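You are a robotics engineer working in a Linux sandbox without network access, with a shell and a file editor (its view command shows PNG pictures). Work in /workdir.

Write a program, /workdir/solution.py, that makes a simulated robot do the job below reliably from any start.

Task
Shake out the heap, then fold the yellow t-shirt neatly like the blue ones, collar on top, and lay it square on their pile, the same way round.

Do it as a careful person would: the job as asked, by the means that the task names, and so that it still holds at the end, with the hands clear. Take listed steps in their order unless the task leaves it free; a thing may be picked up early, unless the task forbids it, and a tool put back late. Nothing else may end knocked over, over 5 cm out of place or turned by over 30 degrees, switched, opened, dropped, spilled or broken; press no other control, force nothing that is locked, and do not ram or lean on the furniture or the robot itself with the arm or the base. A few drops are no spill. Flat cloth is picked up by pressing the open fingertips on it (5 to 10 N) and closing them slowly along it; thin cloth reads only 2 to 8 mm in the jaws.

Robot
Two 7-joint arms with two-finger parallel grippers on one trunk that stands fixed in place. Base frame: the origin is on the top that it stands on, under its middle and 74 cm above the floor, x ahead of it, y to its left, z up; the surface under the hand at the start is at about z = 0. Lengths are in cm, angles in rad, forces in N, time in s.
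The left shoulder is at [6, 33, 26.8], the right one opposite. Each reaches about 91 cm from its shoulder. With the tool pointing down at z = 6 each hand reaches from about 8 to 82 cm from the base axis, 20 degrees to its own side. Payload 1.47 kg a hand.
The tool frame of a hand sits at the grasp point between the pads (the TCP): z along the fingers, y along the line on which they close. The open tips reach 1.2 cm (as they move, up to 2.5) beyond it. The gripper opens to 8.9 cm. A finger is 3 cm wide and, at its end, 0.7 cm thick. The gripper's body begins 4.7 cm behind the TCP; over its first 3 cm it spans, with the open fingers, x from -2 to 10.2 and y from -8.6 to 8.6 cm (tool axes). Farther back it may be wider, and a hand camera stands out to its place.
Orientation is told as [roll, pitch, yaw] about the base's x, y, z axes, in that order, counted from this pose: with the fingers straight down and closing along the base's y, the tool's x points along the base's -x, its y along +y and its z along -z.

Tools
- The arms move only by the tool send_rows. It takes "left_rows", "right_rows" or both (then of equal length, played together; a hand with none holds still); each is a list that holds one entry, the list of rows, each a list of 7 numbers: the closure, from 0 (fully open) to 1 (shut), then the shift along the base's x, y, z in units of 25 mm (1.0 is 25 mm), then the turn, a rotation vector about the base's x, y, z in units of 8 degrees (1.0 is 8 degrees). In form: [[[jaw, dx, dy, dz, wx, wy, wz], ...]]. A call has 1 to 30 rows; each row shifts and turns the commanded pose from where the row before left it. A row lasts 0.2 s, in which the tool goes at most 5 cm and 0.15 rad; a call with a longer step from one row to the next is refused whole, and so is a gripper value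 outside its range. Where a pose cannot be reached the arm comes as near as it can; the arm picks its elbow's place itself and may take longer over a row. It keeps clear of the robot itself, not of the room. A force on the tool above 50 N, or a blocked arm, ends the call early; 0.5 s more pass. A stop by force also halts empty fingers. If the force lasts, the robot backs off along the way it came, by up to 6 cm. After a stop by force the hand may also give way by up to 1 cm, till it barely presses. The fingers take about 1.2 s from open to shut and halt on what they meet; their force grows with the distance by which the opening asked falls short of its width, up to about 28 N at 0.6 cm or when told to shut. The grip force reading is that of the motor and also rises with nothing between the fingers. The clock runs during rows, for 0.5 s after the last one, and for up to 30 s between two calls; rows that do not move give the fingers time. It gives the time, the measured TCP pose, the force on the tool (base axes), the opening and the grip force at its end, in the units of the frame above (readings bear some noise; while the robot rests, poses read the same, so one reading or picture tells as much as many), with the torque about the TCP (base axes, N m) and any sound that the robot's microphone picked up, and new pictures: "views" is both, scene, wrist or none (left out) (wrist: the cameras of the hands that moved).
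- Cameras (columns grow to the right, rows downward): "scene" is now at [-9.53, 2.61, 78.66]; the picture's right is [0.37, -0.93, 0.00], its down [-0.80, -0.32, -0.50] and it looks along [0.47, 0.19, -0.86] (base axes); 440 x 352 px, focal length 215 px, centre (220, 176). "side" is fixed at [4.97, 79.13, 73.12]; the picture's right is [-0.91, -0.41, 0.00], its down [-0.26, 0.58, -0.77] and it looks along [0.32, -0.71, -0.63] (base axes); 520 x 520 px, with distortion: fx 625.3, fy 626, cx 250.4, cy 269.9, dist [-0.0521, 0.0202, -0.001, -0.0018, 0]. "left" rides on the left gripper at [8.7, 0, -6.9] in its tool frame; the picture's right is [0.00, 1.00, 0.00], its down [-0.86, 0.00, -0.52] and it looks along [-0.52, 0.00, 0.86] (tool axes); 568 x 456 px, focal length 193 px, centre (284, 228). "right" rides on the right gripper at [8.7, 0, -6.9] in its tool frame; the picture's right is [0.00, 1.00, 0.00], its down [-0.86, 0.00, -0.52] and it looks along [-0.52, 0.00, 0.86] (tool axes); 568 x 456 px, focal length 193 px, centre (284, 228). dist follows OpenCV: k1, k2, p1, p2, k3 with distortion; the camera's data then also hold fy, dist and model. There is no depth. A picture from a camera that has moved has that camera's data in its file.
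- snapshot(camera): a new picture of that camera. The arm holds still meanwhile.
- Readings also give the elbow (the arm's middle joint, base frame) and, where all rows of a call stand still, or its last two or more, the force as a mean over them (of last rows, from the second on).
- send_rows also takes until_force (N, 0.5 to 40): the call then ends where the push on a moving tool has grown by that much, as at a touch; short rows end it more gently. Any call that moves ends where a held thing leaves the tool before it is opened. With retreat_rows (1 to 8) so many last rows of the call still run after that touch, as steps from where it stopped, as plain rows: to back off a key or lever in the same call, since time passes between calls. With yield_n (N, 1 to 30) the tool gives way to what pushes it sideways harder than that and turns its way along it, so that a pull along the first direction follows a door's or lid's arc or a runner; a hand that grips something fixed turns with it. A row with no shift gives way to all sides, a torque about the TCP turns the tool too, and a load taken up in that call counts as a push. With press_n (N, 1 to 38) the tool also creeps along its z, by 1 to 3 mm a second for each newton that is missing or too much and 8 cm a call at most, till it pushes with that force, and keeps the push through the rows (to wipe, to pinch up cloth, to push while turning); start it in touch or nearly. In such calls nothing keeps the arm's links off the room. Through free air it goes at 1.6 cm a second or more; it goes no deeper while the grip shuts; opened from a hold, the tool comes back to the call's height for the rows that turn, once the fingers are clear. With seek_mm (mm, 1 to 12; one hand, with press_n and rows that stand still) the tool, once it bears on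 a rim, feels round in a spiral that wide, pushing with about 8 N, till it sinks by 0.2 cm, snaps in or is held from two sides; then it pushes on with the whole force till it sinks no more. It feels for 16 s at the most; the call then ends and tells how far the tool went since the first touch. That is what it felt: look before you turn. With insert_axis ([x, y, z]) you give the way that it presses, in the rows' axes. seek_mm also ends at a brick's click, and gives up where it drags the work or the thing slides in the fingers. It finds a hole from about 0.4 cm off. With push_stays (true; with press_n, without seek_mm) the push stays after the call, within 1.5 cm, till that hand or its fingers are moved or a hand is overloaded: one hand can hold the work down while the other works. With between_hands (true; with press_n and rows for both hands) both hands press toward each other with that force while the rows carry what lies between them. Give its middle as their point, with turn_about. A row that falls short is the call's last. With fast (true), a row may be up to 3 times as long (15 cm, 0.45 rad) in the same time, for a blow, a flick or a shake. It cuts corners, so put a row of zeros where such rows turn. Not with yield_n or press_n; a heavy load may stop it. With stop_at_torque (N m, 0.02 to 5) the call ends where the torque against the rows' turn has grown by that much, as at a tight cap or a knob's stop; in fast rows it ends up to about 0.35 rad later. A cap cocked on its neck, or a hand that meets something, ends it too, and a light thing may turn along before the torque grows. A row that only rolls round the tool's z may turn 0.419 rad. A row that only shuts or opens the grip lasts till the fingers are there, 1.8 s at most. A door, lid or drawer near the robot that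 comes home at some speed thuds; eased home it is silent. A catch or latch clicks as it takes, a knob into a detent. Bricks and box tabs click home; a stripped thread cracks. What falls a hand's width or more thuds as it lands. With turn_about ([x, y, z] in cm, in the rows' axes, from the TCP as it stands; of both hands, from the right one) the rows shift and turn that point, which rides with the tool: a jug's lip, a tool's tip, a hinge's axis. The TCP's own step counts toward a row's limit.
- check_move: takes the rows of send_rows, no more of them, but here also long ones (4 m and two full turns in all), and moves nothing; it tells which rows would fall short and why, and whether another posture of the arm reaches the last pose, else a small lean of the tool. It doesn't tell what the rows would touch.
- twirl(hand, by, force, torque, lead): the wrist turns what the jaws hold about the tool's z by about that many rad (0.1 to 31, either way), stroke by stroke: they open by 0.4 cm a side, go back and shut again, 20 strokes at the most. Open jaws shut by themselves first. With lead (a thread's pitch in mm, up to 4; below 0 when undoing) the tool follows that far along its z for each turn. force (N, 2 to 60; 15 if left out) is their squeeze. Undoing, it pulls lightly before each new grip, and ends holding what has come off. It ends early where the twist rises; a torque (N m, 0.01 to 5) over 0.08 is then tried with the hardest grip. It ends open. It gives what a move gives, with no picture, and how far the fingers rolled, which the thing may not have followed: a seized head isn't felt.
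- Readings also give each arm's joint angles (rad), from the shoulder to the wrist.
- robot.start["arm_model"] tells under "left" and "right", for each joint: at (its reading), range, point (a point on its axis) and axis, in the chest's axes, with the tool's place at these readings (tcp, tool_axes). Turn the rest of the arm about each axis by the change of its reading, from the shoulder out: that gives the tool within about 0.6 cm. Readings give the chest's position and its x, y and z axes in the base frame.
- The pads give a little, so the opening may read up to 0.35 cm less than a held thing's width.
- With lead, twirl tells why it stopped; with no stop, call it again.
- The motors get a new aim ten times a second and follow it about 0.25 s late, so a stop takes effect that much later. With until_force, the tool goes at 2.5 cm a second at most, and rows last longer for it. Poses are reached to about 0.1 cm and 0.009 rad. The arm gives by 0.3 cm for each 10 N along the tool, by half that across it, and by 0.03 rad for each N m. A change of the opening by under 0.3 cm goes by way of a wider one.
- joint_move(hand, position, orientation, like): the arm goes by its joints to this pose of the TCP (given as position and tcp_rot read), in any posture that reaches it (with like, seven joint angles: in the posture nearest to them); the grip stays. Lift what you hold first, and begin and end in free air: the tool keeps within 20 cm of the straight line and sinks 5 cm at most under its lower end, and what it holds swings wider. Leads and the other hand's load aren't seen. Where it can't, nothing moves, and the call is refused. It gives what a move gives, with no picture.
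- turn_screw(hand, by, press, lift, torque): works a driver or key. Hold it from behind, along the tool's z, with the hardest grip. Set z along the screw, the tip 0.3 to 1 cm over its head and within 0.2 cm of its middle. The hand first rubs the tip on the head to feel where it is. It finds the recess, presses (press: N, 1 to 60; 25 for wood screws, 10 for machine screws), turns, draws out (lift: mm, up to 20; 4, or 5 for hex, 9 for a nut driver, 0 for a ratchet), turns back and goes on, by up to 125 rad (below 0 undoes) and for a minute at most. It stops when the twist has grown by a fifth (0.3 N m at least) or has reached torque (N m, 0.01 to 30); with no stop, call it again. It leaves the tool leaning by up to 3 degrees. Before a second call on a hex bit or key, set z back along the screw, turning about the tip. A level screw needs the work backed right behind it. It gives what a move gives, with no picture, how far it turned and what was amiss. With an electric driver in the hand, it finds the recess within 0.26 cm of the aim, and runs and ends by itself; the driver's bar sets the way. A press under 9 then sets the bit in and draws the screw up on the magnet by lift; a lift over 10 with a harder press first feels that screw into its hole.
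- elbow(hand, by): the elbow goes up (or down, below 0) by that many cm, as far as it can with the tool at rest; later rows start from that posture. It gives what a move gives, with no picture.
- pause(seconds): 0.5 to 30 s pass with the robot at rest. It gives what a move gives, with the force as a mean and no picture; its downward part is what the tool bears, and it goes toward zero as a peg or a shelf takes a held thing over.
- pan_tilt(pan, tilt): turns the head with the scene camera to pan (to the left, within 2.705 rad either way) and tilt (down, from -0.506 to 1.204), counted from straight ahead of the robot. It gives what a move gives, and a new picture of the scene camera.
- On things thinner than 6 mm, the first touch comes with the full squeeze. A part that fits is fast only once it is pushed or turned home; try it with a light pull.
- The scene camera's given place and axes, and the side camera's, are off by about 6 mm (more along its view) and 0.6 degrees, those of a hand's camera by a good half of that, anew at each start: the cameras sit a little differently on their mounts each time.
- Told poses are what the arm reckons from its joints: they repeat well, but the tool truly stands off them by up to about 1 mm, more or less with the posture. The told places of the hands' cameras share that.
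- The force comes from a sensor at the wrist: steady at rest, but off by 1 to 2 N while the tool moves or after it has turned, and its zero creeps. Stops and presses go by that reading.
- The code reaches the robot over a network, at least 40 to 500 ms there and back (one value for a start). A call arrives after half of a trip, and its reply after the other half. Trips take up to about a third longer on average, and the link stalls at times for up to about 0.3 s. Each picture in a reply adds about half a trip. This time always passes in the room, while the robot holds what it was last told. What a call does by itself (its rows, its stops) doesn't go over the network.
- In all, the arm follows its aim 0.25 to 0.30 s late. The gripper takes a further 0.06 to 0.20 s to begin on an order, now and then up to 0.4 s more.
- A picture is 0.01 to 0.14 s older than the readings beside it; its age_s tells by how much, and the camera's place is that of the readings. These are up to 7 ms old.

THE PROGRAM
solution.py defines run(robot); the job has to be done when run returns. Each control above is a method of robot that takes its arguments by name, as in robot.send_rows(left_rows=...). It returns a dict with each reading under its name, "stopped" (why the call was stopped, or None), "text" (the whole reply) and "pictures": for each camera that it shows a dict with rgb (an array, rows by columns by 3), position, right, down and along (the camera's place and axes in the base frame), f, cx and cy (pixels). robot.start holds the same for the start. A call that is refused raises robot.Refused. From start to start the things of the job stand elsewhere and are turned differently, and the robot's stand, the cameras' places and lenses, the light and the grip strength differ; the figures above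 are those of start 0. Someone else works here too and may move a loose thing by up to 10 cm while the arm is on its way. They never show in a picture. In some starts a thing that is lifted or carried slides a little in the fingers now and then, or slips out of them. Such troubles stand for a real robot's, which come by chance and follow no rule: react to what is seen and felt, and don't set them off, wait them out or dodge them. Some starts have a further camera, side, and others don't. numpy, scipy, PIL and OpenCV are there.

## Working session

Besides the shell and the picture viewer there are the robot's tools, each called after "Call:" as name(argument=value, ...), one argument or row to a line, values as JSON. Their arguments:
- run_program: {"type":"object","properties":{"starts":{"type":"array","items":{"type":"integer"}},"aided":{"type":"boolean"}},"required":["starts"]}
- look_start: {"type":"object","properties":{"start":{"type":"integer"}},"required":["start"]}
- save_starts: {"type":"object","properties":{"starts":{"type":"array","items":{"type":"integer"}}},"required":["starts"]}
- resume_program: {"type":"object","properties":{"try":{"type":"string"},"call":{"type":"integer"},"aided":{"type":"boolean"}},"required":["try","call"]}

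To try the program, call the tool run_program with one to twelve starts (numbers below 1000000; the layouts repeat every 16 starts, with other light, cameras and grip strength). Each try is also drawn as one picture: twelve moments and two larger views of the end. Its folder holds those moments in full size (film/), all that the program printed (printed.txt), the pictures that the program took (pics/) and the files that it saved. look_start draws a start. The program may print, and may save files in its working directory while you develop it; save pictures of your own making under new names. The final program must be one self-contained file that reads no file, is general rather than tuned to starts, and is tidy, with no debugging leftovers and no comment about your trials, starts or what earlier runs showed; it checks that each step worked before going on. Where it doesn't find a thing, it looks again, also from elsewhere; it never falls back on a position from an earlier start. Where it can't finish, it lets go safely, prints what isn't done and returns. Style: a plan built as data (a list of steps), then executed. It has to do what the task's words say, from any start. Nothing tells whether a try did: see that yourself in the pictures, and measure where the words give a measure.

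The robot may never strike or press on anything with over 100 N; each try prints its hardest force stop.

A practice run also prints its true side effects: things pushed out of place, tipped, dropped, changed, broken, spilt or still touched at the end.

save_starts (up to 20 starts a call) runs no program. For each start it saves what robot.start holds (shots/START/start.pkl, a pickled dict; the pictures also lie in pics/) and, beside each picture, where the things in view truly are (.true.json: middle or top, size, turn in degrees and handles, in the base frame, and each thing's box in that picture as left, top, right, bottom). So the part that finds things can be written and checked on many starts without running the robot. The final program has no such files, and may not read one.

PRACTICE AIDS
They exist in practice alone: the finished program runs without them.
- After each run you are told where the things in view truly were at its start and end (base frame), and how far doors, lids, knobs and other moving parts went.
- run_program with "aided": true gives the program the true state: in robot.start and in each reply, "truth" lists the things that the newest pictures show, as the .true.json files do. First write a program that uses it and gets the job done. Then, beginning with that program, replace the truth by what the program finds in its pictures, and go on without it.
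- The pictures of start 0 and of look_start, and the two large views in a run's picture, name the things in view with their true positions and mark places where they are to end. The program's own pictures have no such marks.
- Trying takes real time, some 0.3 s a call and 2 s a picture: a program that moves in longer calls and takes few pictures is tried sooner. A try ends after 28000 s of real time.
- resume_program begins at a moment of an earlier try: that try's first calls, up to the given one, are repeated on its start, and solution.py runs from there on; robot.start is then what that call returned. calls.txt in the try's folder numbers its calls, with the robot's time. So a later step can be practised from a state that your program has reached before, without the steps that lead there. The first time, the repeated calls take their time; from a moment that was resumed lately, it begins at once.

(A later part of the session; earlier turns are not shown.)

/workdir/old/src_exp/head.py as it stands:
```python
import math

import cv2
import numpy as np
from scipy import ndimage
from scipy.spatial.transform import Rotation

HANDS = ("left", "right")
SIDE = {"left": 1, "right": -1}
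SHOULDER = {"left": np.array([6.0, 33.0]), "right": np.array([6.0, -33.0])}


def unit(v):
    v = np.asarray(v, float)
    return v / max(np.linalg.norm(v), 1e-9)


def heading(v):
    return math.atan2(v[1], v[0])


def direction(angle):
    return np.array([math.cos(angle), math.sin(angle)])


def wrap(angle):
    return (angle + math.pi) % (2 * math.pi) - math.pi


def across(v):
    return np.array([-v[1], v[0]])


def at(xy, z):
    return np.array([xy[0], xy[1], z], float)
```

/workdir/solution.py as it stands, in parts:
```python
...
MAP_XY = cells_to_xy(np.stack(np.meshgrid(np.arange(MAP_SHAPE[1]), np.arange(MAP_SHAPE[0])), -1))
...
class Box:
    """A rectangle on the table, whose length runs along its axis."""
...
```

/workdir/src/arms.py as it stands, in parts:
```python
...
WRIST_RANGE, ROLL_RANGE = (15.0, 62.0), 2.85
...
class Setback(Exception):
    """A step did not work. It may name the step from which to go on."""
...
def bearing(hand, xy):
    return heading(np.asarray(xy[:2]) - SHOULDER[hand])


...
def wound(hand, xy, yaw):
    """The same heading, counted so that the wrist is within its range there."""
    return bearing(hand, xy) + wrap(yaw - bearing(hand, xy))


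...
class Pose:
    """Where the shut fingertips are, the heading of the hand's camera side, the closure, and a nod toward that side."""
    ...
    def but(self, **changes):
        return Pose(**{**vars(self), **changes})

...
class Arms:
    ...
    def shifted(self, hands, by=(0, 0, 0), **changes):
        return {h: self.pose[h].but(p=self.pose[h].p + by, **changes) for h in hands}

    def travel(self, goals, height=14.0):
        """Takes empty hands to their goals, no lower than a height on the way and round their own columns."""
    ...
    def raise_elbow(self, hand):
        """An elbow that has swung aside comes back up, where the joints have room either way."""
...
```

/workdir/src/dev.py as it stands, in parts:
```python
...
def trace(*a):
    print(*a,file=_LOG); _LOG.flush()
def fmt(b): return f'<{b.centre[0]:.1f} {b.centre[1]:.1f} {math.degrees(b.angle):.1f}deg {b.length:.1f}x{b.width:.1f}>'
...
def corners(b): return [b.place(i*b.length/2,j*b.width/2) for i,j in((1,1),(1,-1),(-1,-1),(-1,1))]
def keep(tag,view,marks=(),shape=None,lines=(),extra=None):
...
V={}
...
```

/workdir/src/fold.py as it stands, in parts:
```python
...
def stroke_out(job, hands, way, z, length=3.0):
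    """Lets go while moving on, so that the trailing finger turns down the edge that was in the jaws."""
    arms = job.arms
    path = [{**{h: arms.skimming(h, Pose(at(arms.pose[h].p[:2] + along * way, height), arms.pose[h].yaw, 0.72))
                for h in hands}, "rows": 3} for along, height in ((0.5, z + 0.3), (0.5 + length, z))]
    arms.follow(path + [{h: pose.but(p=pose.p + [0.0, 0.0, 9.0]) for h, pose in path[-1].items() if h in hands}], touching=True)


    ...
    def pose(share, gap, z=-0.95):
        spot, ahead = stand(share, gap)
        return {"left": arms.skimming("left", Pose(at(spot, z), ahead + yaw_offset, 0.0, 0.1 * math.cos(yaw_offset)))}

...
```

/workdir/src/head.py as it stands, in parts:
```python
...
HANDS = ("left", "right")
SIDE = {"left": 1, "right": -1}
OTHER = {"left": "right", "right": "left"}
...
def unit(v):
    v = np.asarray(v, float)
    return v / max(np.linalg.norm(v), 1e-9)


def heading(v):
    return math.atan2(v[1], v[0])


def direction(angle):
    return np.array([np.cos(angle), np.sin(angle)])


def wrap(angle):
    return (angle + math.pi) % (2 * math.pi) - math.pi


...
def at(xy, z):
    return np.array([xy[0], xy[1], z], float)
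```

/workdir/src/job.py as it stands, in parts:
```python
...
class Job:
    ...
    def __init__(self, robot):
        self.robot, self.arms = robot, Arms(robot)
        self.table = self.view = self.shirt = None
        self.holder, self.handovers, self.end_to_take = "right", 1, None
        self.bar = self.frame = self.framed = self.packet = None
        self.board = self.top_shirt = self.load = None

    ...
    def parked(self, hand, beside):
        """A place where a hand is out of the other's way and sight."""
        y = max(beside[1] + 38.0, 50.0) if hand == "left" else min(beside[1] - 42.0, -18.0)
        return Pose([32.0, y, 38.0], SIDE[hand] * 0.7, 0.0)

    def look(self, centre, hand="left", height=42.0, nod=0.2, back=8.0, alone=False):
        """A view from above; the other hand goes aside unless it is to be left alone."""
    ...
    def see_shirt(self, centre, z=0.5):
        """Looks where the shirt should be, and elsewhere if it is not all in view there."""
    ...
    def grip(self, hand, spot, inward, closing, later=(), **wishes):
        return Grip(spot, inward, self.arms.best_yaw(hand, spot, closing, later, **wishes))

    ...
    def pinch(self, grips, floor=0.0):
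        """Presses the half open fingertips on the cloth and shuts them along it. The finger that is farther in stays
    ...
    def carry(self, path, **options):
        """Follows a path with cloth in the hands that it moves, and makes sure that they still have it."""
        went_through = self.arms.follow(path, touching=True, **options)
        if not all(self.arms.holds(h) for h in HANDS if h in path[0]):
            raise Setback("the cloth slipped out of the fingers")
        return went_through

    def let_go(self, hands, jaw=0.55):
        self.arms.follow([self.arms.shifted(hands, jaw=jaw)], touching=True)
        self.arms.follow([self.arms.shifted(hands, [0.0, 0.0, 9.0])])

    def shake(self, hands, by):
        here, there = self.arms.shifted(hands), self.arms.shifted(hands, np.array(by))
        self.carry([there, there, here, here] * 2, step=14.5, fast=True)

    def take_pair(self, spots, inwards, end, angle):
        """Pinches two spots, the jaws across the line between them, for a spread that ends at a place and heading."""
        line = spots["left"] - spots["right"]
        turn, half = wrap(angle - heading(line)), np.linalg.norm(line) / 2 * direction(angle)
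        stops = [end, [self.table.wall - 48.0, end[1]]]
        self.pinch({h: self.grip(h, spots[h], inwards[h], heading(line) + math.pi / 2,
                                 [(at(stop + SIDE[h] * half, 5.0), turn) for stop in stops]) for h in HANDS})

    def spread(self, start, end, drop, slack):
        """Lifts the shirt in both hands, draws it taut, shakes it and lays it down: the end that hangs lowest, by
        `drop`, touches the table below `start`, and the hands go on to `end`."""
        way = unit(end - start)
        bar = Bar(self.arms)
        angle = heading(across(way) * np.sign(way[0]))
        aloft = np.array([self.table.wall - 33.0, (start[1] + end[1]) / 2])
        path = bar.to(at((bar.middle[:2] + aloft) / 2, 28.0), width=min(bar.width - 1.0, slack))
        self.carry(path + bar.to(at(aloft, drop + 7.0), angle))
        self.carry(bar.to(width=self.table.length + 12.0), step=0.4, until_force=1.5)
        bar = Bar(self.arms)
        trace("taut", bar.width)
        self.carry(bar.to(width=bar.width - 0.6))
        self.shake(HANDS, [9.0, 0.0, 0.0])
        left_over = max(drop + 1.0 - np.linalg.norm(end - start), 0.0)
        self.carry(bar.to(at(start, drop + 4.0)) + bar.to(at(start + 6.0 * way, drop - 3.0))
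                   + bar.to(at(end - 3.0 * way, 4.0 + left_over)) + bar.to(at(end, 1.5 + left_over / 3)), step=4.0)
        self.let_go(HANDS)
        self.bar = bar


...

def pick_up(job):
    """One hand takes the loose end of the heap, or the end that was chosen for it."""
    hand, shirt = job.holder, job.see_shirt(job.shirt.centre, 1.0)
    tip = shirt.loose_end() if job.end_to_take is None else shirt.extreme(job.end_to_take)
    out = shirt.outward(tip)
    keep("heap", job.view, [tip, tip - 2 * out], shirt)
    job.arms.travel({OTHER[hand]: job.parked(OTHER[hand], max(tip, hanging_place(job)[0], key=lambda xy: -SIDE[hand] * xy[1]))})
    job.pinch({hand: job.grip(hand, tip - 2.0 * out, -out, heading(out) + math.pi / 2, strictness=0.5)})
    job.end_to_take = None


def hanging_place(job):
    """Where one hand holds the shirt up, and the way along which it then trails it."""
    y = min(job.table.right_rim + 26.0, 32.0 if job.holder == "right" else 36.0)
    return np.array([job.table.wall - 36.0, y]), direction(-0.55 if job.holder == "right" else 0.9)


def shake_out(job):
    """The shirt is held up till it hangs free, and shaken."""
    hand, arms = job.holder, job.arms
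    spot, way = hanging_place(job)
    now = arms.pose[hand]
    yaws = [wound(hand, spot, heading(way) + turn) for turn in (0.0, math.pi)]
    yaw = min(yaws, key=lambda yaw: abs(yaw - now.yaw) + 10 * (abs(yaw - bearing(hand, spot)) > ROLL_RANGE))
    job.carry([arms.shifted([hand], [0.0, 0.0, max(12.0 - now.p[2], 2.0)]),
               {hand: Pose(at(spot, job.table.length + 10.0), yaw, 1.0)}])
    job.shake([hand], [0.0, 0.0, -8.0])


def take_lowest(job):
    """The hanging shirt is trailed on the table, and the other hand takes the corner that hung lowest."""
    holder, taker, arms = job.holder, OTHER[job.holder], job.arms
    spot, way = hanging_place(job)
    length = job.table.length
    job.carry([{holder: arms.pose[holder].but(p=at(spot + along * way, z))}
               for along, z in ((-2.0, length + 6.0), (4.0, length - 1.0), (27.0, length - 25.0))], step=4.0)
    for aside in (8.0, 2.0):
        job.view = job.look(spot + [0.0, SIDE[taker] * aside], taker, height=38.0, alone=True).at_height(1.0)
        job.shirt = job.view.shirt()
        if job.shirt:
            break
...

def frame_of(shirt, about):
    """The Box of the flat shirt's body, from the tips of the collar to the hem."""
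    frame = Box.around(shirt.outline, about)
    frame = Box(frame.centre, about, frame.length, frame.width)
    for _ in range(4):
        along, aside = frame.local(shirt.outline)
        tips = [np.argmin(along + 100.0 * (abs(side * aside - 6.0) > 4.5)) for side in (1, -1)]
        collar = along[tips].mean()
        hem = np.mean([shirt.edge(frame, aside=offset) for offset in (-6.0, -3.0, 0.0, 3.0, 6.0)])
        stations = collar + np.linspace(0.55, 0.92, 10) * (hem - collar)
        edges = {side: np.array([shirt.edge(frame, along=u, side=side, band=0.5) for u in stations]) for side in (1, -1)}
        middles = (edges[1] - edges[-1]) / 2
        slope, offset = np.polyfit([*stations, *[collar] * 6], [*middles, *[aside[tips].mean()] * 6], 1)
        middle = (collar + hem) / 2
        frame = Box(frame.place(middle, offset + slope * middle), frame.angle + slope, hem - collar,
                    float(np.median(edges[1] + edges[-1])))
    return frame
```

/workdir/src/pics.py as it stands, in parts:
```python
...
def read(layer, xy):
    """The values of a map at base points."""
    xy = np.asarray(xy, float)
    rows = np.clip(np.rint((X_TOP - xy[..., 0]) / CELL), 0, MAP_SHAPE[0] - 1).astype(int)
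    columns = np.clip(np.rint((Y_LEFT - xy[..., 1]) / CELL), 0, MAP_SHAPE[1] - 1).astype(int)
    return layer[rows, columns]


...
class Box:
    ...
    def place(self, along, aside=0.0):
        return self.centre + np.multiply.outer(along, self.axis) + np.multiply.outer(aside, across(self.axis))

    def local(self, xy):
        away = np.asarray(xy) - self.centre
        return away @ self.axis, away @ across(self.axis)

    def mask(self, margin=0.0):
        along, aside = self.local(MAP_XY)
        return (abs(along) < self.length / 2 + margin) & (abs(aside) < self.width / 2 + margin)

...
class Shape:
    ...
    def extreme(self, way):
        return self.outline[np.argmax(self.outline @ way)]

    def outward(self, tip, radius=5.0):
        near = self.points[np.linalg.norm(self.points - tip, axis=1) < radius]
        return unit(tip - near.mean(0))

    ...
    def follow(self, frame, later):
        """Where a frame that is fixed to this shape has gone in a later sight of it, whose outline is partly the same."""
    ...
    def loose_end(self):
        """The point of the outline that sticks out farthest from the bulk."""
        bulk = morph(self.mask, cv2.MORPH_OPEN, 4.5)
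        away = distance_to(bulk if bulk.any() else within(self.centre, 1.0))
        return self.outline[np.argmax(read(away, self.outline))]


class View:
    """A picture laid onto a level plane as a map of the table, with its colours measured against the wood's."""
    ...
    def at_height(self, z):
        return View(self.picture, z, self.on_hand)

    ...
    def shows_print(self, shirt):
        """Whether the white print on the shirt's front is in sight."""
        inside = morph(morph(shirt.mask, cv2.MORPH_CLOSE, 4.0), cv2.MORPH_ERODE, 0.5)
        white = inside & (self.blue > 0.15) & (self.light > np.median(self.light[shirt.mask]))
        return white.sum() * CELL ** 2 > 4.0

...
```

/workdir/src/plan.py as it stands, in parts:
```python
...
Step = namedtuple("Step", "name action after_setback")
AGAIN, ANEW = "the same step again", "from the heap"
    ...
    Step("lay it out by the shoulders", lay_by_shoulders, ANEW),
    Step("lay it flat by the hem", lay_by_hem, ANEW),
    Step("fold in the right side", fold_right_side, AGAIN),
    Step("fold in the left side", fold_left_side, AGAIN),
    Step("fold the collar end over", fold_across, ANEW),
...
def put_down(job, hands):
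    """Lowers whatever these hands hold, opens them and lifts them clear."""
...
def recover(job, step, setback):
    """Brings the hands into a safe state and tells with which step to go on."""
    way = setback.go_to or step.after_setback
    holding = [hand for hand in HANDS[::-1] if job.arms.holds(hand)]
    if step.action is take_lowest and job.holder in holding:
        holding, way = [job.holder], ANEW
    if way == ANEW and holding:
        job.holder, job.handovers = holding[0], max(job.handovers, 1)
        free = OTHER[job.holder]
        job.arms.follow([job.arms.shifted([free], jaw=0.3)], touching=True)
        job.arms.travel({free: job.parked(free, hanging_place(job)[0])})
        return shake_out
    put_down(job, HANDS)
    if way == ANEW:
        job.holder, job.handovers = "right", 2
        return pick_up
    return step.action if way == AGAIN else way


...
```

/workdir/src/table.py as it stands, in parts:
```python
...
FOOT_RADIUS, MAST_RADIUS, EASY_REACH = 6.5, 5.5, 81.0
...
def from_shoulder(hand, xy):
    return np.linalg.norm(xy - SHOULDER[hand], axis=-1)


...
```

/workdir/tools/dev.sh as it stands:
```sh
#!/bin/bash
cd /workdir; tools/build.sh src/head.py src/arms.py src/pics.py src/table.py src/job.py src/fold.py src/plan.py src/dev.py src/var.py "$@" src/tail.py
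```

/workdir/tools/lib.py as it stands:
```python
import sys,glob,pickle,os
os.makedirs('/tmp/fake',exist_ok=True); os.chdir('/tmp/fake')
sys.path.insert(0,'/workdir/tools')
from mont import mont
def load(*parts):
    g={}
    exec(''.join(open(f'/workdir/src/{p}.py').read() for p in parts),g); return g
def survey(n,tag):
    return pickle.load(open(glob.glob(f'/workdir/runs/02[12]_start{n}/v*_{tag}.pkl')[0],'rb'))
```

```bash
cd /workdir && python3 - <<'EOF'
s=open('src/job.py').read()
a=s.index('def pick_up'); b=s.index('def frame_of')
s=s[:a]+'''def pick_up(job):
    """One hand takes the loose end of the heap, or the end that was chosen for it."""
    shirt = job.see_shirt(job.shirt.centre, 1.0)
    tip = shirt.loose_end() if job.end_to_take is None else shirt.extreme(job.end_to_take)
    if not 20.0 < from_shoulder(job.holder, tip) < EASY_REACH - 3.0:
        job.holder = min(HANDS, key=lambda hand: abs(from_shoulder(hand, tip) - 48.0))
    hand, out = job.holder, shirt.outward(tip)
    keep("heap", job.view, [tip, tip - 2 * out], shirt)
    job.arms.travel({OTHER[hand]: job.parked(OTHER[hand], max(tip, hanging_place(job)[0], key=lambda xy: -SIDE[hand] * xy[1]))})
    job.pinch({hand: job.grip(hand, tip - 2.0 * out, -out, heading(out) + math.pi / 2, strictness=0.5)})


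def start_anew(job, reason, turned_over=False):
    """The Setback that has the shirt taken up again by its end on the right. With the right hand it then comes to lie
    as it did; with the left hand, the other way up."""
    job.holder, job.handovers, job.end_to_take = "left" if turned_over else "right", 2, unit([-0.5, -1.0])
    return Setback(reason, pick_up)


def hanging_place(job):
    """Where one hand holds the shirt up, and the way along which it then trails it."""
    y = min(job.table.right_rim + 26.0, 32.0 if job.holder == "right" else 36.0)
    return np.array([job.table.wall - 36.0, y]), direction(-0.55 if job.holder == "right" else 0.9)


def shake_out(job):
    """The shirt is held up till it hangs free, and shaken."""
    hand, arms = job.holder, job.arms
    spot, way = hanging_place(job)
    now = arms.pose[hand]
    yaws = [wound(hand, spot, heading(way) + turn) for turn in (0.0, math.pi)]
    yaw = min(yaws, key=lambda yaw: abs(yaw - now.yaw) + 10 * (abs(yaw - bearing(hand, spot)) > ROLL_RANGE))
    job.carry([arms.shifted([hand], [0.0, 0.0, max(12.0 - now.p[2], 2.0)]),
               {hand: Pose(at(spot, job.table.length + 10.0), yaw, 1.0)}])
    job.shake([hand], [0.0, 0.0, -8.0])
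    arms.raise_elbow(hand)


def take_lowest(job):
    """The hanging shirt is trailed on the table, and the other hand takes the corner that hung lowest."""
    holder, taker, arms = job.holder, OTHER[job.holder], job.arms
    spot, way = hanging_place(job)
    length = job.table.length

    def trail(*stops):
        job.carry([{holder: arms.pose[holder].but(p=at(spot + along * way, z))} for along, z in stops], step=4.0)
        for aside in (8.0, 2.0):
            view = job.look(spot + [0.0, SIDE[taker] * aside], taker, height=38.0, alone=True).at_height(1.0)
            if view.shirt():
                job.view, job.shirt = view, view.shirt()
                return job.shirt.extreme(-way)
        raise Setback("the trailing shirt is not to be seen")

    tip = trail((-2.0, length + 6.0), (4.0, length - 1.0), (27.0, length - 25.0))
    if (tip - spot) @ way > 5.0:
        tip = trail((36.0, length - 37.0))
    if np.linalg.norm(tip - arms.pose[holder].p[:2]) < 19.0:
        put_down(job, [holder])
        raise Setback("the shirt did not hang free")
    out = unit(job.shirt.outward(tip) - way)
    keep("line", job.view, [tip, tip - 2 * out], job.shirt)
    turn = wrap(math.pi / 2 - heading(-SIDE[taker] * way))
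    later = [(at([job.table.wall - 44.0, job.table.lane + SIDE[taker] * length / 2], 5.0), turn)]
    job.pinch({taker: job.grip(taker, tip - 2.0 * job.shirt.outward(tip), -out, heading(out) + math.pi / 2, later, strictness=0.5)})
    job.handovers -= 1
    if job.handovers > 0:
        put_down(job, [holder])
        arms.travel({holder: job.parked(holder, spot)})
        job.holder = taker
        return shake_out
    job.carry([arms.shifted([taker], [0.0, 0.0, 20.0])])


def lay_corner_to_corner(job):
    """Held by two opposite corners, the shirt lies down as a triangle, with its collar edge free."""
    end = np.array([job.table.wall - 44.0, job.table.lane])
    job.spread(end + 33.0 * direction(-0.12), end, 0.66 * job.table.length, 0.92 * job.table.length)
    job.see_shirt(end + [14.0, 0.0])
    keep("diag", job.view, [], job.shirt)
    if hem_corners(job):
        return lay_by_hem


def shoulders(job):
    """The two ends of the shoulders on the outline, by the hand that takes each."""
    shirt, body = job.shirt, job.table.body
    collar, misfit = shirt.collar(body)
    front_up = job.view.shows_print(shirt)
    trace("collar", fmt(collar), round(misfit, 2), front_up, shirt.area)
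    if not front_up:
        raise start_anew(job, "the triangle does not show the shirt's front", turned_over=True)
    if misfit > 0.38 or collar.axis[0] > 0.3:
        raise start_anew(job, "the collar does not lie free")
    edge = np.roll(shirt.outline, -np.argmin(np.linalg.norm(shirt.outline - collar.centre, axis=1)), axis=0)
    ends = [part[np.argmax(np.linalg.norm(part - collar.centre, axis=1) > V["shoulder"] * body)] for part in (edge, edge[::-1])]
    return dict(zip(HANDS, sorted(ends, key=lambda end: collar.local(end)[1])))


def lay_by_shoulders(job):
    """Held by the shoulders, the shirt lies down on its front, with its hem open on the far side."""
    shirt, table = job.see_shirt(job.shirt.centre), job.table
    edges = shoulders(job)
    inwards = {h: -shirt.outward(edges[h], 4.0) for h in HANDS}
    spots = {h: edges[h] + 2.5 * inwards[h] for h in HANDS}
    keep("shoulders", job.view, list(spots.values()), shirt)
    y = min(table.lane, table.right_rim + 25.0)
    end = np.array([27.0, y])
    job.take_pair(spots, inwards, end, math.pi / 2, math.pi / 2)
    job.spread(np.array([table.wall - 13.0, y]), end, table.length - 5.0, table.body)
    job.see_shirt([table.wall - 32.0, y])
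    keep("open", job.view, list((hem_corners(job) or {}).values()), job.shirt)


def hem_corners(job):
    """The two far corners, if the shirt ends there as squarely and as wide as its hem does."""
    shirt, body = job.shirt, job.table.body
    tips = {h: shirt.extreme(direction(SIDE[h] * 0.7)) for h in HANDS}
    line = tips["left"] - tips["right"]
    hem = Box((tips["left"] + tips["right"]) / 2, heading(line) - math.pi / 2, body, np.linalg.norm(line))
    beyond = hem.local(MAP_XY)[0]
    cloth, square = shirt.mask & (beyond > -body / 2), hem.mask() & (beyond < 0.0)
    likeness = (cloth & square).sum() / max((cloth | square).sum(), 1)
    trace("hem", round(hem.width, 1), round(likeness, 2), round(shirt.area))
    return tips if 0.7 * body < hem.width < 1.12 * body and likeness > 0.76 and shirt.area > 0.75 * body ** 2 else None


def lay_by_hem(job):
    """Held by the hem and laid away from the robot, the shirt lies flat on its front."""
    site = job.table.site
    shirt = job.see_shirt(job.shirt.centre)
    tips = hem_corners(job)
    if job.view.shows_print(shirt) or tips is None:
        raise start_anew(job, "the shirt does not lie on its front with its hem open", turned_over=job.view.shows_print(shirt))
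    inwards = {h: -shirt.outward(tips[h]) for h in HANDS}
    end = site.place(site.length / 2 - 2.0)
    job.take_pair({h: tips[h] + V["hem_bite"] * inwards[h] for h in HANDS}, inwards, end, site.angle + math.pi / 2, V["hem_jaws"])
    job.spread(site.place(1.5 - site.length / 2), end, site.length - 4.5, job.table.body)
    job.hem_lays += 1


def check_flat(job):
    """The shirt has to lie back up, collar toward the robot, alike on both sides and square at the hem."""
    site = job.table.site
    shirt = job.see_shirt(site.centre)
    frame = frame_of(shirt, site.angle)
    job.frame, job.framed = frame, shirt
    along, aside = frame.local(shirt.points)
    symmetry = read(shirt.mask, frame.place(along, -aside)).mean()
    squareness = shirt.mask[Box(frame.place(frame.length / 2 - 3.0), frame.angle, 6.0, frame.width).mask()].mean()
    fill = shirt.area / (site.length * site.width)
    collar, misfit = shirt.collar(site.width)
    trace("flat", fmt(frame), *np.round([symmetry, squareness, fill, misfit], 3), "site", fmt(site))
    keep("flat", job.view, [], shirt, [corners(frame)])
    if job.view.shows_print(shirt):
        raise start_anew(job, "the shirt lies with its front up", turned_over=True)
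    if symmetry < 0.92 or fill < 0.8 or frame.length < 0.9 * site.length:
        raise start_anew(job, "the shirt does not lie open")
    flaws = max(0.96 - symmetry, 0.93 - squareness, 0.94 - fill, 0.965 - frame.length / site.length)
    if flaws > 0.012 * (job.hem_lays - 1) or np.linalg.norm(frame.centre - site.centre) > 4.0:
        raise Setback("the shirt does not lie smooth in its place", lay_by_hem)


'''+s[b:]
def edit(s,*pairs):
    for a,b in pairs:
        assert s.count(a)==1,(a,s.count(a))
        s=s.replace(a,b)
    return s
s=edit(s,
('''    def take_pair(self, spots, inwards, end, angle):
        """Pinches two spots, the jaws across the line between them, for a spread that ends at a place and heading."""''',
'''    def take_pair(self, spots, inwards, end, angle, jaws):
        """Pinches two spots, the jaws at an angle to the line between them, for a spread that ends at a place and heading."""'''),
('heading(line) + math.pi / 2,','heading(line) + jaws,'),
('''        self.holder, self.handovers, self.end_to_take = "right", 1, None
        self.bar = self.frame''','''        self.holder, self.handovers, self.end_to_take, self.hem_lays = "right", 1, None, 0
        self.frame'''),
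('''        self.let_go(HANDS)
        self.bar = bar
''','''        self.let_go(HANDS, V["open"])
'''),
("self.arms.follow([self.arms.shifted(hands, [0.0, 0.0, 9.0])])","self.arms.follow([self.arms.shifted(hands, [0.0, 0.0, 9.0])], views=V['views'])"))
open('src/job.py','w').write(s)
s=open('src/plan.py').read()
s=edit(s,('''    Step("lay it flat by the hem", lay_by_hem, ANEW),
''','''    Step("lay it flat by the hem", lay_by_hem, ANEW),
    Step("see that it lies flat", check_flat, AGAIN),
'''),
('''job.holder, job.handovers = "right", 2
''','''job.holder, job.handovers, job.end_to_take = "right", 2, None
'''))
open('src/plan.py','w').write(s)
s=open('src/fold.py').read()
s=edit(s,("for h, pose in path[-1].items() if h in hands}], touching=True)","for h, pose in path[-1].items() if h in hands}], touching=True, views=V['views'])"))
open('src/fold.py','w').write(s)
EOF
cat > /tmp/t.py <<'EOF'
import sys; sys.path.insert(0,'/workdir/tools')
from lib import *
import numpy as np, math, types
g=load('head','arms','pics','table','job','fold','plan','dev'); log=[]; g['trace']=lambda *a:log.append(a); g['keep']=lambda *a,**k:None
globals().update({k:v for k,v in g.items() if not k.startswith('__') and k not in('load',)})
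for f in sorted(glob.glob('/workdir/runs/023_start*/v*_diag.pkl'))+sorted(glob.glob('/workdir/runs/023_start*/v*_open.pkl')):
    p,T=pickle.load(open(f,'rb')); v=View(p); j=types.SimpleNamespace(shirt=v.shirt(),table=types.SimpleNamespace(body=34.8))
    r=hem_corners(j); print(f[23:-4],*log[-1][1:3],'HEM' if r else '',end=' | ')
print()
for f in sorted(glob.glob('/workdir/runs/023_start*/v*_flat.pkl')):
    p,T=pickle.load(open(f,'rb')); v=View(p); sh=v.shirt()
    j=types.SimpleNamespace(view=v,see_shirt=lambda c:sh,hem_lays=1,table=types.SimpleNamespace(site=Box(sh.centre,-0.1,48.3,34.8)))
    try: check_flat(j); r='ok'
    except Setback as e: r=str(e)
    print(f[23:-4],*log[-1][1:6],r)
EOF
python3 /tmp/t.py
```

```text
0/v005_diag 24.8 0.65  | 0/v008_diag 35.3 0.71  | 0/v011_diag 42.6 0.71  | 0/v016_diag 34.5 0.88 HEM | 1/v005_diag 24.5 0.65  | 11/v005_diag 23.9 0.64  | 12/v005_diag 23.8 0.64  | 13/v005_diag 24.6 0.65  | 15/v005_diag 23.9 0.64  | 15/v008_diag 24.0 0.67  | 15/v013_diag 24.5 0.66  | 15/v016_diag 16.4 0.5  | 2/v005_diag 24.2 0.64  | 2/v015_diag 24.6 0.65  | 2/v018_diag 34.9 0.72  | 3/v005_diag 24.2 0.65  | 3/v008_diag 33.8 0.74  | 3/v013_diag 23.8 0.72  | 3/v019_diag 23.3 0.69  | 5/v005_diag 24.0 0.65  | 7/v005_diag 24.4 0.67  | 8/v005_diag 34.2 0.95 HEM | 9/v005_diag 24.5 0.66  | 9/v008_diag 24.1 0.68  | 9/v013_diag 17.4 0.62  | 9/v017_diag 36.4 0.72  | 0/v013_open 31.2 0.87 HEM | 0/v018_open 24.3 0.68  | 1/v007_open 30.3 0.91 HEM | 11/v007_open 27.7 0.87 HEM | 12/v007_open 27.0 0.85 HEM | 13/v007_open 27.1 0.83 HEM | 15/v010_open 29.5 0.89 HEM | 15/v018_open 20.0 0.74  | 2/v007_open 30.2 0.77  | 2/v020_open 31.2 0.89 HEM | 3/v010_open 28.1 0.85 HEM | 3/v015_open 1.2 0.07  | 3/v021_open 20.5 0.71  | 5/v007_open 28.8 0.87 HEM | 7/v007_open 32.3 0.92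 HEM | 9/v010_open 33.0 0.95 HEM | 9/v019_open 30.0 0.71  | 
1/v008_flat <42.6 12.2 1.7deg 47.5x34.3> 0.975 0.979 0.993 0.214 ok
11/v008_flat <37.8 -2.9 -9.0deg 46.8x33.6> 0.971 0.934 0.937 0.162 the shirt does not lie smooth in its place
12/v008_flat <44.9 33.3 -6.9deg 45.9x33.0> 0.961 0.922 0.915 0.172 the shirt does not lie smooth in its place
13/v008_flat <42.2 2.0 -9.4deg 46.0x34.2> 0.975 0.895 0.955 0.194 the shirt does not lie smooth in its place
5/v008_flat <41.0 9.0 -2.6deg 47.1x33.9> 0.975 0.963 0.951 0.145 ok
7/v008_flat <45.3 -2.2 -16.6deg 45.8x33.6> 0.945 0.875 0.92 0.159 the shirt does not lie smooth in its place
8/v006_flat <45.4 31.7 -7.9deg 48.1x34.9> 0.977 0.981 1.002 0.211 ok
9/v020_flat <43.3 7.8 2.3deg 42.3x46.4> 0.871 0.92 0.962 0.364 the shirt does not lie open
9/v021_flat <41.6 8.2 -3.6deg 41.8x44.0> 0.892 0.964 0.862 0.408 the shirt does not lie open
```

```bash
cd /workdir && wc -l src/*.py && cat src/head.py src/arms.py
```

```text
  237 src/arms.py
   74 src/dev.py
  209 src/fold.py
   41 src/head.py
  377 src/job.py
  241 src/pics.py
   80 src/plan.py
   13 src/s1.py
    1 src/states.py
  156 src/table.py
    5 src/tail.py
    3 src/var.py
 1437 total
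import math
from collections import namedtuple

import cv2
import numpy as np
from scipy import ndimage
from scipy.spatial.transform import Rotation

HANDS = ("left", "right")
SIDE = {"left": 1, "right": -1}
OTHER = {"left": "right", "right": "left"}
SHOULDER = {"left": np.array([6.0, 33.0]), "right": np.array([6.0, -33.0])}
AHEAD, LEFT = np.array([1.0, 0.0]), np.array([0.0, 1.0])
JAW_SPAN, PINCH_JAW = 8.9, 0.52


def unit(v):
    v = np.asarray(v, float)
    return v / max(np.linalg.norm(v), 1e-9)


def heading(v):
    return math.atan2(v[1], v[0])


def direction(angle):
    return np.array([np.cos(angle), np.sin(angle)])


def wrap(angle):
    return (angle + math.pi) % (2 * math.pi) - math.pi


def across(v):
    return np.array([-v[1], v[0]])


def at(xy, z):
    return np.array([xy[0], xy[1], z], float)


# ---------------------------------------------------------------- arms

SHOULDER_Z, TIP, TIP_TO_WRIST, WRIST_OFFSET = 26.8, 2.5, 27.2, 7.6
WRIST_RANGE, ROLL_RANGE = (15.0, 62.0), 2.85
COLUMN_RADIUS, KNUCKLE_HEIGHT = 7.5, 7.5
LEANS = np.array(sorted(np.arange(-0.6, 1.3, 0.01), key=abs))


class Setback(Exception):
    """A step did not work. It may name the step from which to go on."""

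    def __init__(self, reason, go_to=None):
        super().__init__(reason)
        self.go_to = go_to


def bearing(hand, xy):
    return heading(np.asarray(xy[:2]) - SHOULDER[hand])


def reach_lean(hand, p):
    """The least lean of the fingers, away from the shoulder, with which their tips reach p; None if none does."""
    out = np.linalg.norm(p[:2] - SHOULDER[hand]) - TIP_TO_WRIST * np.sin(LEANS) - WRIST_OFFSET * np.cos(LEANS)
    up = p[2] - SHOULDER_Z + TIP_TO_WRIST * np.cos(LEANS) - WRIST_OFFSET * np.sin(LEANS)
    span = np.hypot(out, up)
    fits = (span < WRIST_RANGE[1]) & (span > WRIST_RANGE[0]) & (out > 11.0)
    return float(LEANS[np.argmax(fits)]) if fits.any() else None


def wound(hand, xy, yaw):
    """The same heading, counted so that the wrist is within its range there."""
    return bearing(hand, xy) + wrap(yaw - bearing(hand, xy))


def between(hand, xy, nearest, farthest):
    """The place nearest to xy whose distance from the arm's own column is within bounds."""
    away = np.asarray(xy) - SHOULDER[hand]
    return SHOULDER[hand] + unit(away) * np.clip(np.linalg.norm(away), nearest, farthest)


class Pose:
    """Where the shut fingertips are, the heading of the hand's camera side, the closure, and a nod toward that side."""

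    def __init__(self, p, yaw, jaw, nod=0.0):
        self.p, self.yaw, self.jaw, self.nod = np.array(p, float), yaw, jaw, nod

    def but(self, **changes):
        return Pose(**{**vars(self), **changes})

    def toward(self, other, share):
        return Pose(*(a + share * (b - a) for a, b in zip(vars(self).values(), vars(other).values())))

    def girth(self, way):
        """How far the hand stands out from its fingertips in a level direction."""
        front, side = direction(self.yaw) @ way, abs(across(direction(self.yaw)) @ way)
        return max(5.7, 10.8 * front + 2.5 * side, (8.7 - 3.2 * self.jaw) * side + 2.0 * abs(front))


class Arms:
    """Keeps the commanded poses and turns waypoints into rows."""

    def __init__(self, robot):
        self.robot, self.reply = robot, robot.start
        self.wall = math.inf
        self.pose, self.aim = {}, {}
        for hand in HANDS:
            self.adopt(hand, 1.0 if self.opening(hand) < 1.5 else max(1 - self.opening(hand) / JAW_SPAN, 0.0))

    def opening(self, hand):
        return self.reply[hand + "_opening"]

    def holds(self, hand):
        return self.pose[hand].jaw > 0.99 and self.opening(hand) > 0.1

    def push_back(self, hand):
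        return self.reply[hand + "_contact_force"][2]

    def measured(self, hand):
        return np.array(self.reply[hand + "_position"], float), Rotation.from_euler("xyz", self.reply[hand + "_tcp_rot"])

    def adopt(self, hand, jaw):
        """Takes the measured pose as the commanded one."""
        place, turn = self.aim[hand] = self.measured(hand)
        fingers = turn.apply([0.0, 0.0, -1.0])
        tilt = unit(fingers[:2]) * math.atan2(np.linalg.norm(fingers[:2]), -fingers[2])
        yaw = (Rotation.from_rotvec([-tilt[1], tilt[0], 0.0]) * turn).as_rotvec()[2] + math.pi
        near = bearing(hand, place) + SIDE[hand] * self.reply[hand + "_joint angles"][6]
        self.pose[hand] = Pose(place + TIP * fingers, near + wrap(yaw - near), jaw)

    def tilt(self, hand, pose):
        """Which way and how far the fingers lean, to reach and to keep the hand off the wall and the other arm's column."""
        lean = reach_lean(hand, pose.p)
        if lean is None:
            raise Setback(f"the {hand} hand cannot reach {pose.p.round()}")
        tilt = lean * direction(bearing(hand, pose.p)) + pose.nod * direction(pose.yaw)
        column = SHOULDER[OTHER[hand]] - pose.p[:2]
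        for way, room in ((AHEAD, self.wall - pose.p[0]), (unit(column), np.linalg.norm(column) - COLUMN_RADIUS)):
            lack = (pose.girth(way) + 1.0 - room) / KNUCKLE_HEIGHT
            tilt = tilt + way * float(np.clip(min(lack, 0.8) - tilt @ way, 0.0, None))
        return tilt

    def tool(self, hand, pose):
        """The TCP's place and turn for a pose."""
        tilt, ahead = self.tilt(hand, pose), bearing(hand, pose.p)
        yaw = np.clip(pose.yaw, ahead - ROLL_RANGE, ahead + ROLL_RANGE)
        turn = Rotation.from_rotvec([tilt[1], -tilt[0], 0.0]) * Rotation.from_rotvec([0.0, 0.0, yaw - math.pi])
        return pose.p + turn.apply([0.0, 0.0, TIP]), turn

    def skimming(self, hand, pose):
        """The pose raised by as much as its lean brings a fingertip's corner down."""
        tilt, front = self.tilt(hand, pose), direction(pose.yaw)
        dip = abs(tilt @ front) * 1.1 + abs(tilt @ across(front)) * (1 - pose.jaw) * JAW_SPAN / 2
        return pose.but(p=pose.p + [0.0, 0.0, dip])

    def best_yaw(self, hand, spot, closing, later=(), camera=None, strictness=1.0):
        """The yaw for a pinch at a spot: closing about along a heading, with both fingertips level, and such that
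        the wrist can go on to the later (place, turn) pairs; the camera side is kept toward a heading if one is given."""
        def cost(yaw):
            total = strictness * (wrap(2 * (yaw + math.pi / 2 - closing)) / 0.9) ** 2
            total += (self.tilt(hand, Pose(at(spot, 0.0), yaw, PINCH_JAW)) @ across(direction(yaw)) / 0.14) ** 2
            for place, turn in [(at(spot, 0.0), 0.0), *later]:
                total += 8.0 * max(abs(yaw + turn - bearing(hand, place)) - ROLL_RANGE, 0.0)
                total += 4.0 * np.sum(self.tilt(hand, Pose(place, yaw + turn, PINCH_JAW)) ** 2)
            if camera is not None:
                total += 30.0 * (abs(wrap(yaw - camera)) > 1.2)
            return total + 0.05 * abs(yaw - bearing(hand, spot))
        return min(bearing(hand, spot) + np.linspace(-ROLL_RANGE, ROLL_RANGE, 77), key=cost)

    def rows(self, path, hands, step, turn_step):
        """Cuts a path into rows: a list of {hand: (row, pose, aim)}."""
        poses, aims, rows = dict(self.pose), dict(self.aim), []
        for point in path:
            goal = {h: point.get(h, poses[h]) for h in hands}
            count = point.get("rows", 1)
            while True:
                part, last, excess = [], aims, 0.0
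                for i in range(1, count + 1):
                    now = {h: poses[h].toward(goal[h], i / count) for h in hands}
                    tools = {h: self.blend(h, poses[h], aims[h], now[h], 1 - i / count) for h in hands}
                    entry = {}
                    for h in hands:
                        shift, turn = tools[h][0] - last[h][0], (tools[h][1] * last[h][1].inv()).as_rotvec()
                        excess = max(excess, np.linalg.norm(shift) / point.get("step", step),
                                     np.linalg.norm(turn) / turn_step)
                        row = [float(x) for x in (now[h].jaw, *(shift / 2.5), *(turn / math.radians(8)))]
                        entry[h] = (row, now[h], tools[h])
                    part.append(entry)
                    last = tools
                if excess <= 1.0:
                    break
                if count > 400:
                    raise Setback("there is no smooth way for the arms")
                count = max(count + 1, int(count * min(excess, 8.0) * 0.9))
            rows += part
            poses, aims = {**poses, **goal}, {**aims, **last}
        return rows

    def blend(self, hand, start, aim, pose, share):
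        """The tool for a pose, plus a share of the difference between the start's aim and the start, which so fades."""
        place, turn = self.tool(hand, start)
        tool = self.tool(hand, pose)
        rest = (aim[1] * turn.inv()).as_rotvec()
        return tool[0] + share * (aim[0] - place), Rotation.from_rotvec(share * rest) * tool[1]

    def follow(self, path, step=4.8, touching=False, views=None, **options):
        """Goes through waypoints, each {hand: Pose} with an optional "rows" or "step". False if until_force ended it."""
        hands = [h for h in HANDS if any(h in point for point in path)]
        rows = self.rows(path, hands, step, 0.44 if options.get("fast") else 0.147)
        for first in range(0, len(rows), 30):
            part = rows[first:first + 30]
            shown = {"views": views} if views and first + 30 >= len(rows) else {}
            self.reply = self.robot.send_rows(**{h + "_rows": [[entry[h][0] for entry in part]] for h in hands},
                                              **options, **shown)
            trace_reply(self.reply)
            short = []
            for h in hands:
                _, self.pose[h], self.aim[h] = part[-1][h]
                place, turn = self.measured(h)
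                miss = np.linalg.norm(place - self.aim[h][0]), (turn * self.aim[h][1].inv()).magnitude()
                if self.reply["stopped"] or miss[0] > (1.8 if touching else 0.7) or miss[1] > 0.08:
                    trace("off", h, np.round(miss, 2), self.pose[h].p.round(1), remarks(self.reply))
                    self.adopt(h, self.pose[h].jaw)
                    short += [h] if miss[0] > 2.5 or miss[1] > 0.25 else []
            if self.reply["stopped"] and "until_force" in options:
                return False
            if self.reply["stopped"] or short:
                raise Setback(self.reply["stopped"] or f"the {short[0]} arm fell short")
        return True

    def shifted(self, hands, by=(0, 0, 0), **changes):
        return {h: self.pose[h].but(p=self.pose[h].p + by, **changes) for h in hands}

    def travel(self, goals, height=14.0):
        """Takes empty hands to their goals, no lower than a height on the way and round their own columns."""
        path = [{}, {}, {}, dict(goals)]
        for hand, goal in goals.items():
            start = self.pose[hand]
            rise = path[0][hand] = start.but(p=at(start.p, max(start.p[2], height)))
            above = path[2][hand] = goal.but(p=at(goal.p, max(goal.p[2], height)))
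            middle = rise.toward(above, 0.5)
            path[1][hand] = middle.but(p=at(between(hand, middle.p[:2], 26.0, math.inf), middle.p[2]))
        moves = [point for before, point in zip([self.pose] + path, path)
                 if any(np.abs(point[h].p - before[h].p).max() > 0.01 for h in goals)]
        self.follow(moves or [goals])
        for hand in goals:
            self.raise_elbow(hand)

    def raise_elbow(self, hand):
        """An elbow that has swung aside comes back up, where the joints have room either way."""
        shoulder, (place, turn) = at(SHOULDER[hand], SHOULDER_Z), self.measured(hand)
        arm = unit(place + turn.apply([0.0, 0.0, TIP_TO_WRIST - TIP]) - shoulder)
        elbow, up = (unit(np.cross(arm, v)) for v in (self.reply[hand + "_elbow"] - shoulder, [0.0, 0.0, 1.0]))
        if elbow @ up < math.cos(0.6):
            self.reply = self.robot.elbow(hand=hand, by=20.0)
            trace_reply(self.reply); trace("elbow", hand, round(math.acos(elbow @ up), 2))


class Bar:
    """Both hands as the ends of a level bar, with the cloth held between them."""

    def __init__(self, arms):
        left, right = (arms.pose[h].p for h in HANDS)
        self.middle, self.angle, self.width = (left + right) / 2, heading(left - right), np.linalg.norm((left - right)[:2])
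        self.yaws = {h: arms.pose[h].yaw - self.angle for h in HANDS}

    def to(self, middle=None, angle=None, width=None):
        """Waypoints to a new place, heading and width; the bar is then taken to be there."""
        old = np.array([*self.middle, self.angle, self.width])
        self.middle = self.middle if middle is None else np.array(middle, float)
        self.angle += 0.0 if angle is None else wrap(angle - self.angle)
        self.width = width or self.width
        new = np.array([*self.middle, self.angle, self.width])
        steps = np.linspace(old, new, 2 + int(abs(new[3] - old[3]) / 0.44))[1:]
        return [{h: Pose(step[:3] + SIDE[h] * step[4] / 2 * at(direction(step[3]), 0.0), step[3] + self.yaws[h], 1.0)
                 for h in HANDS} for step in steps]
```

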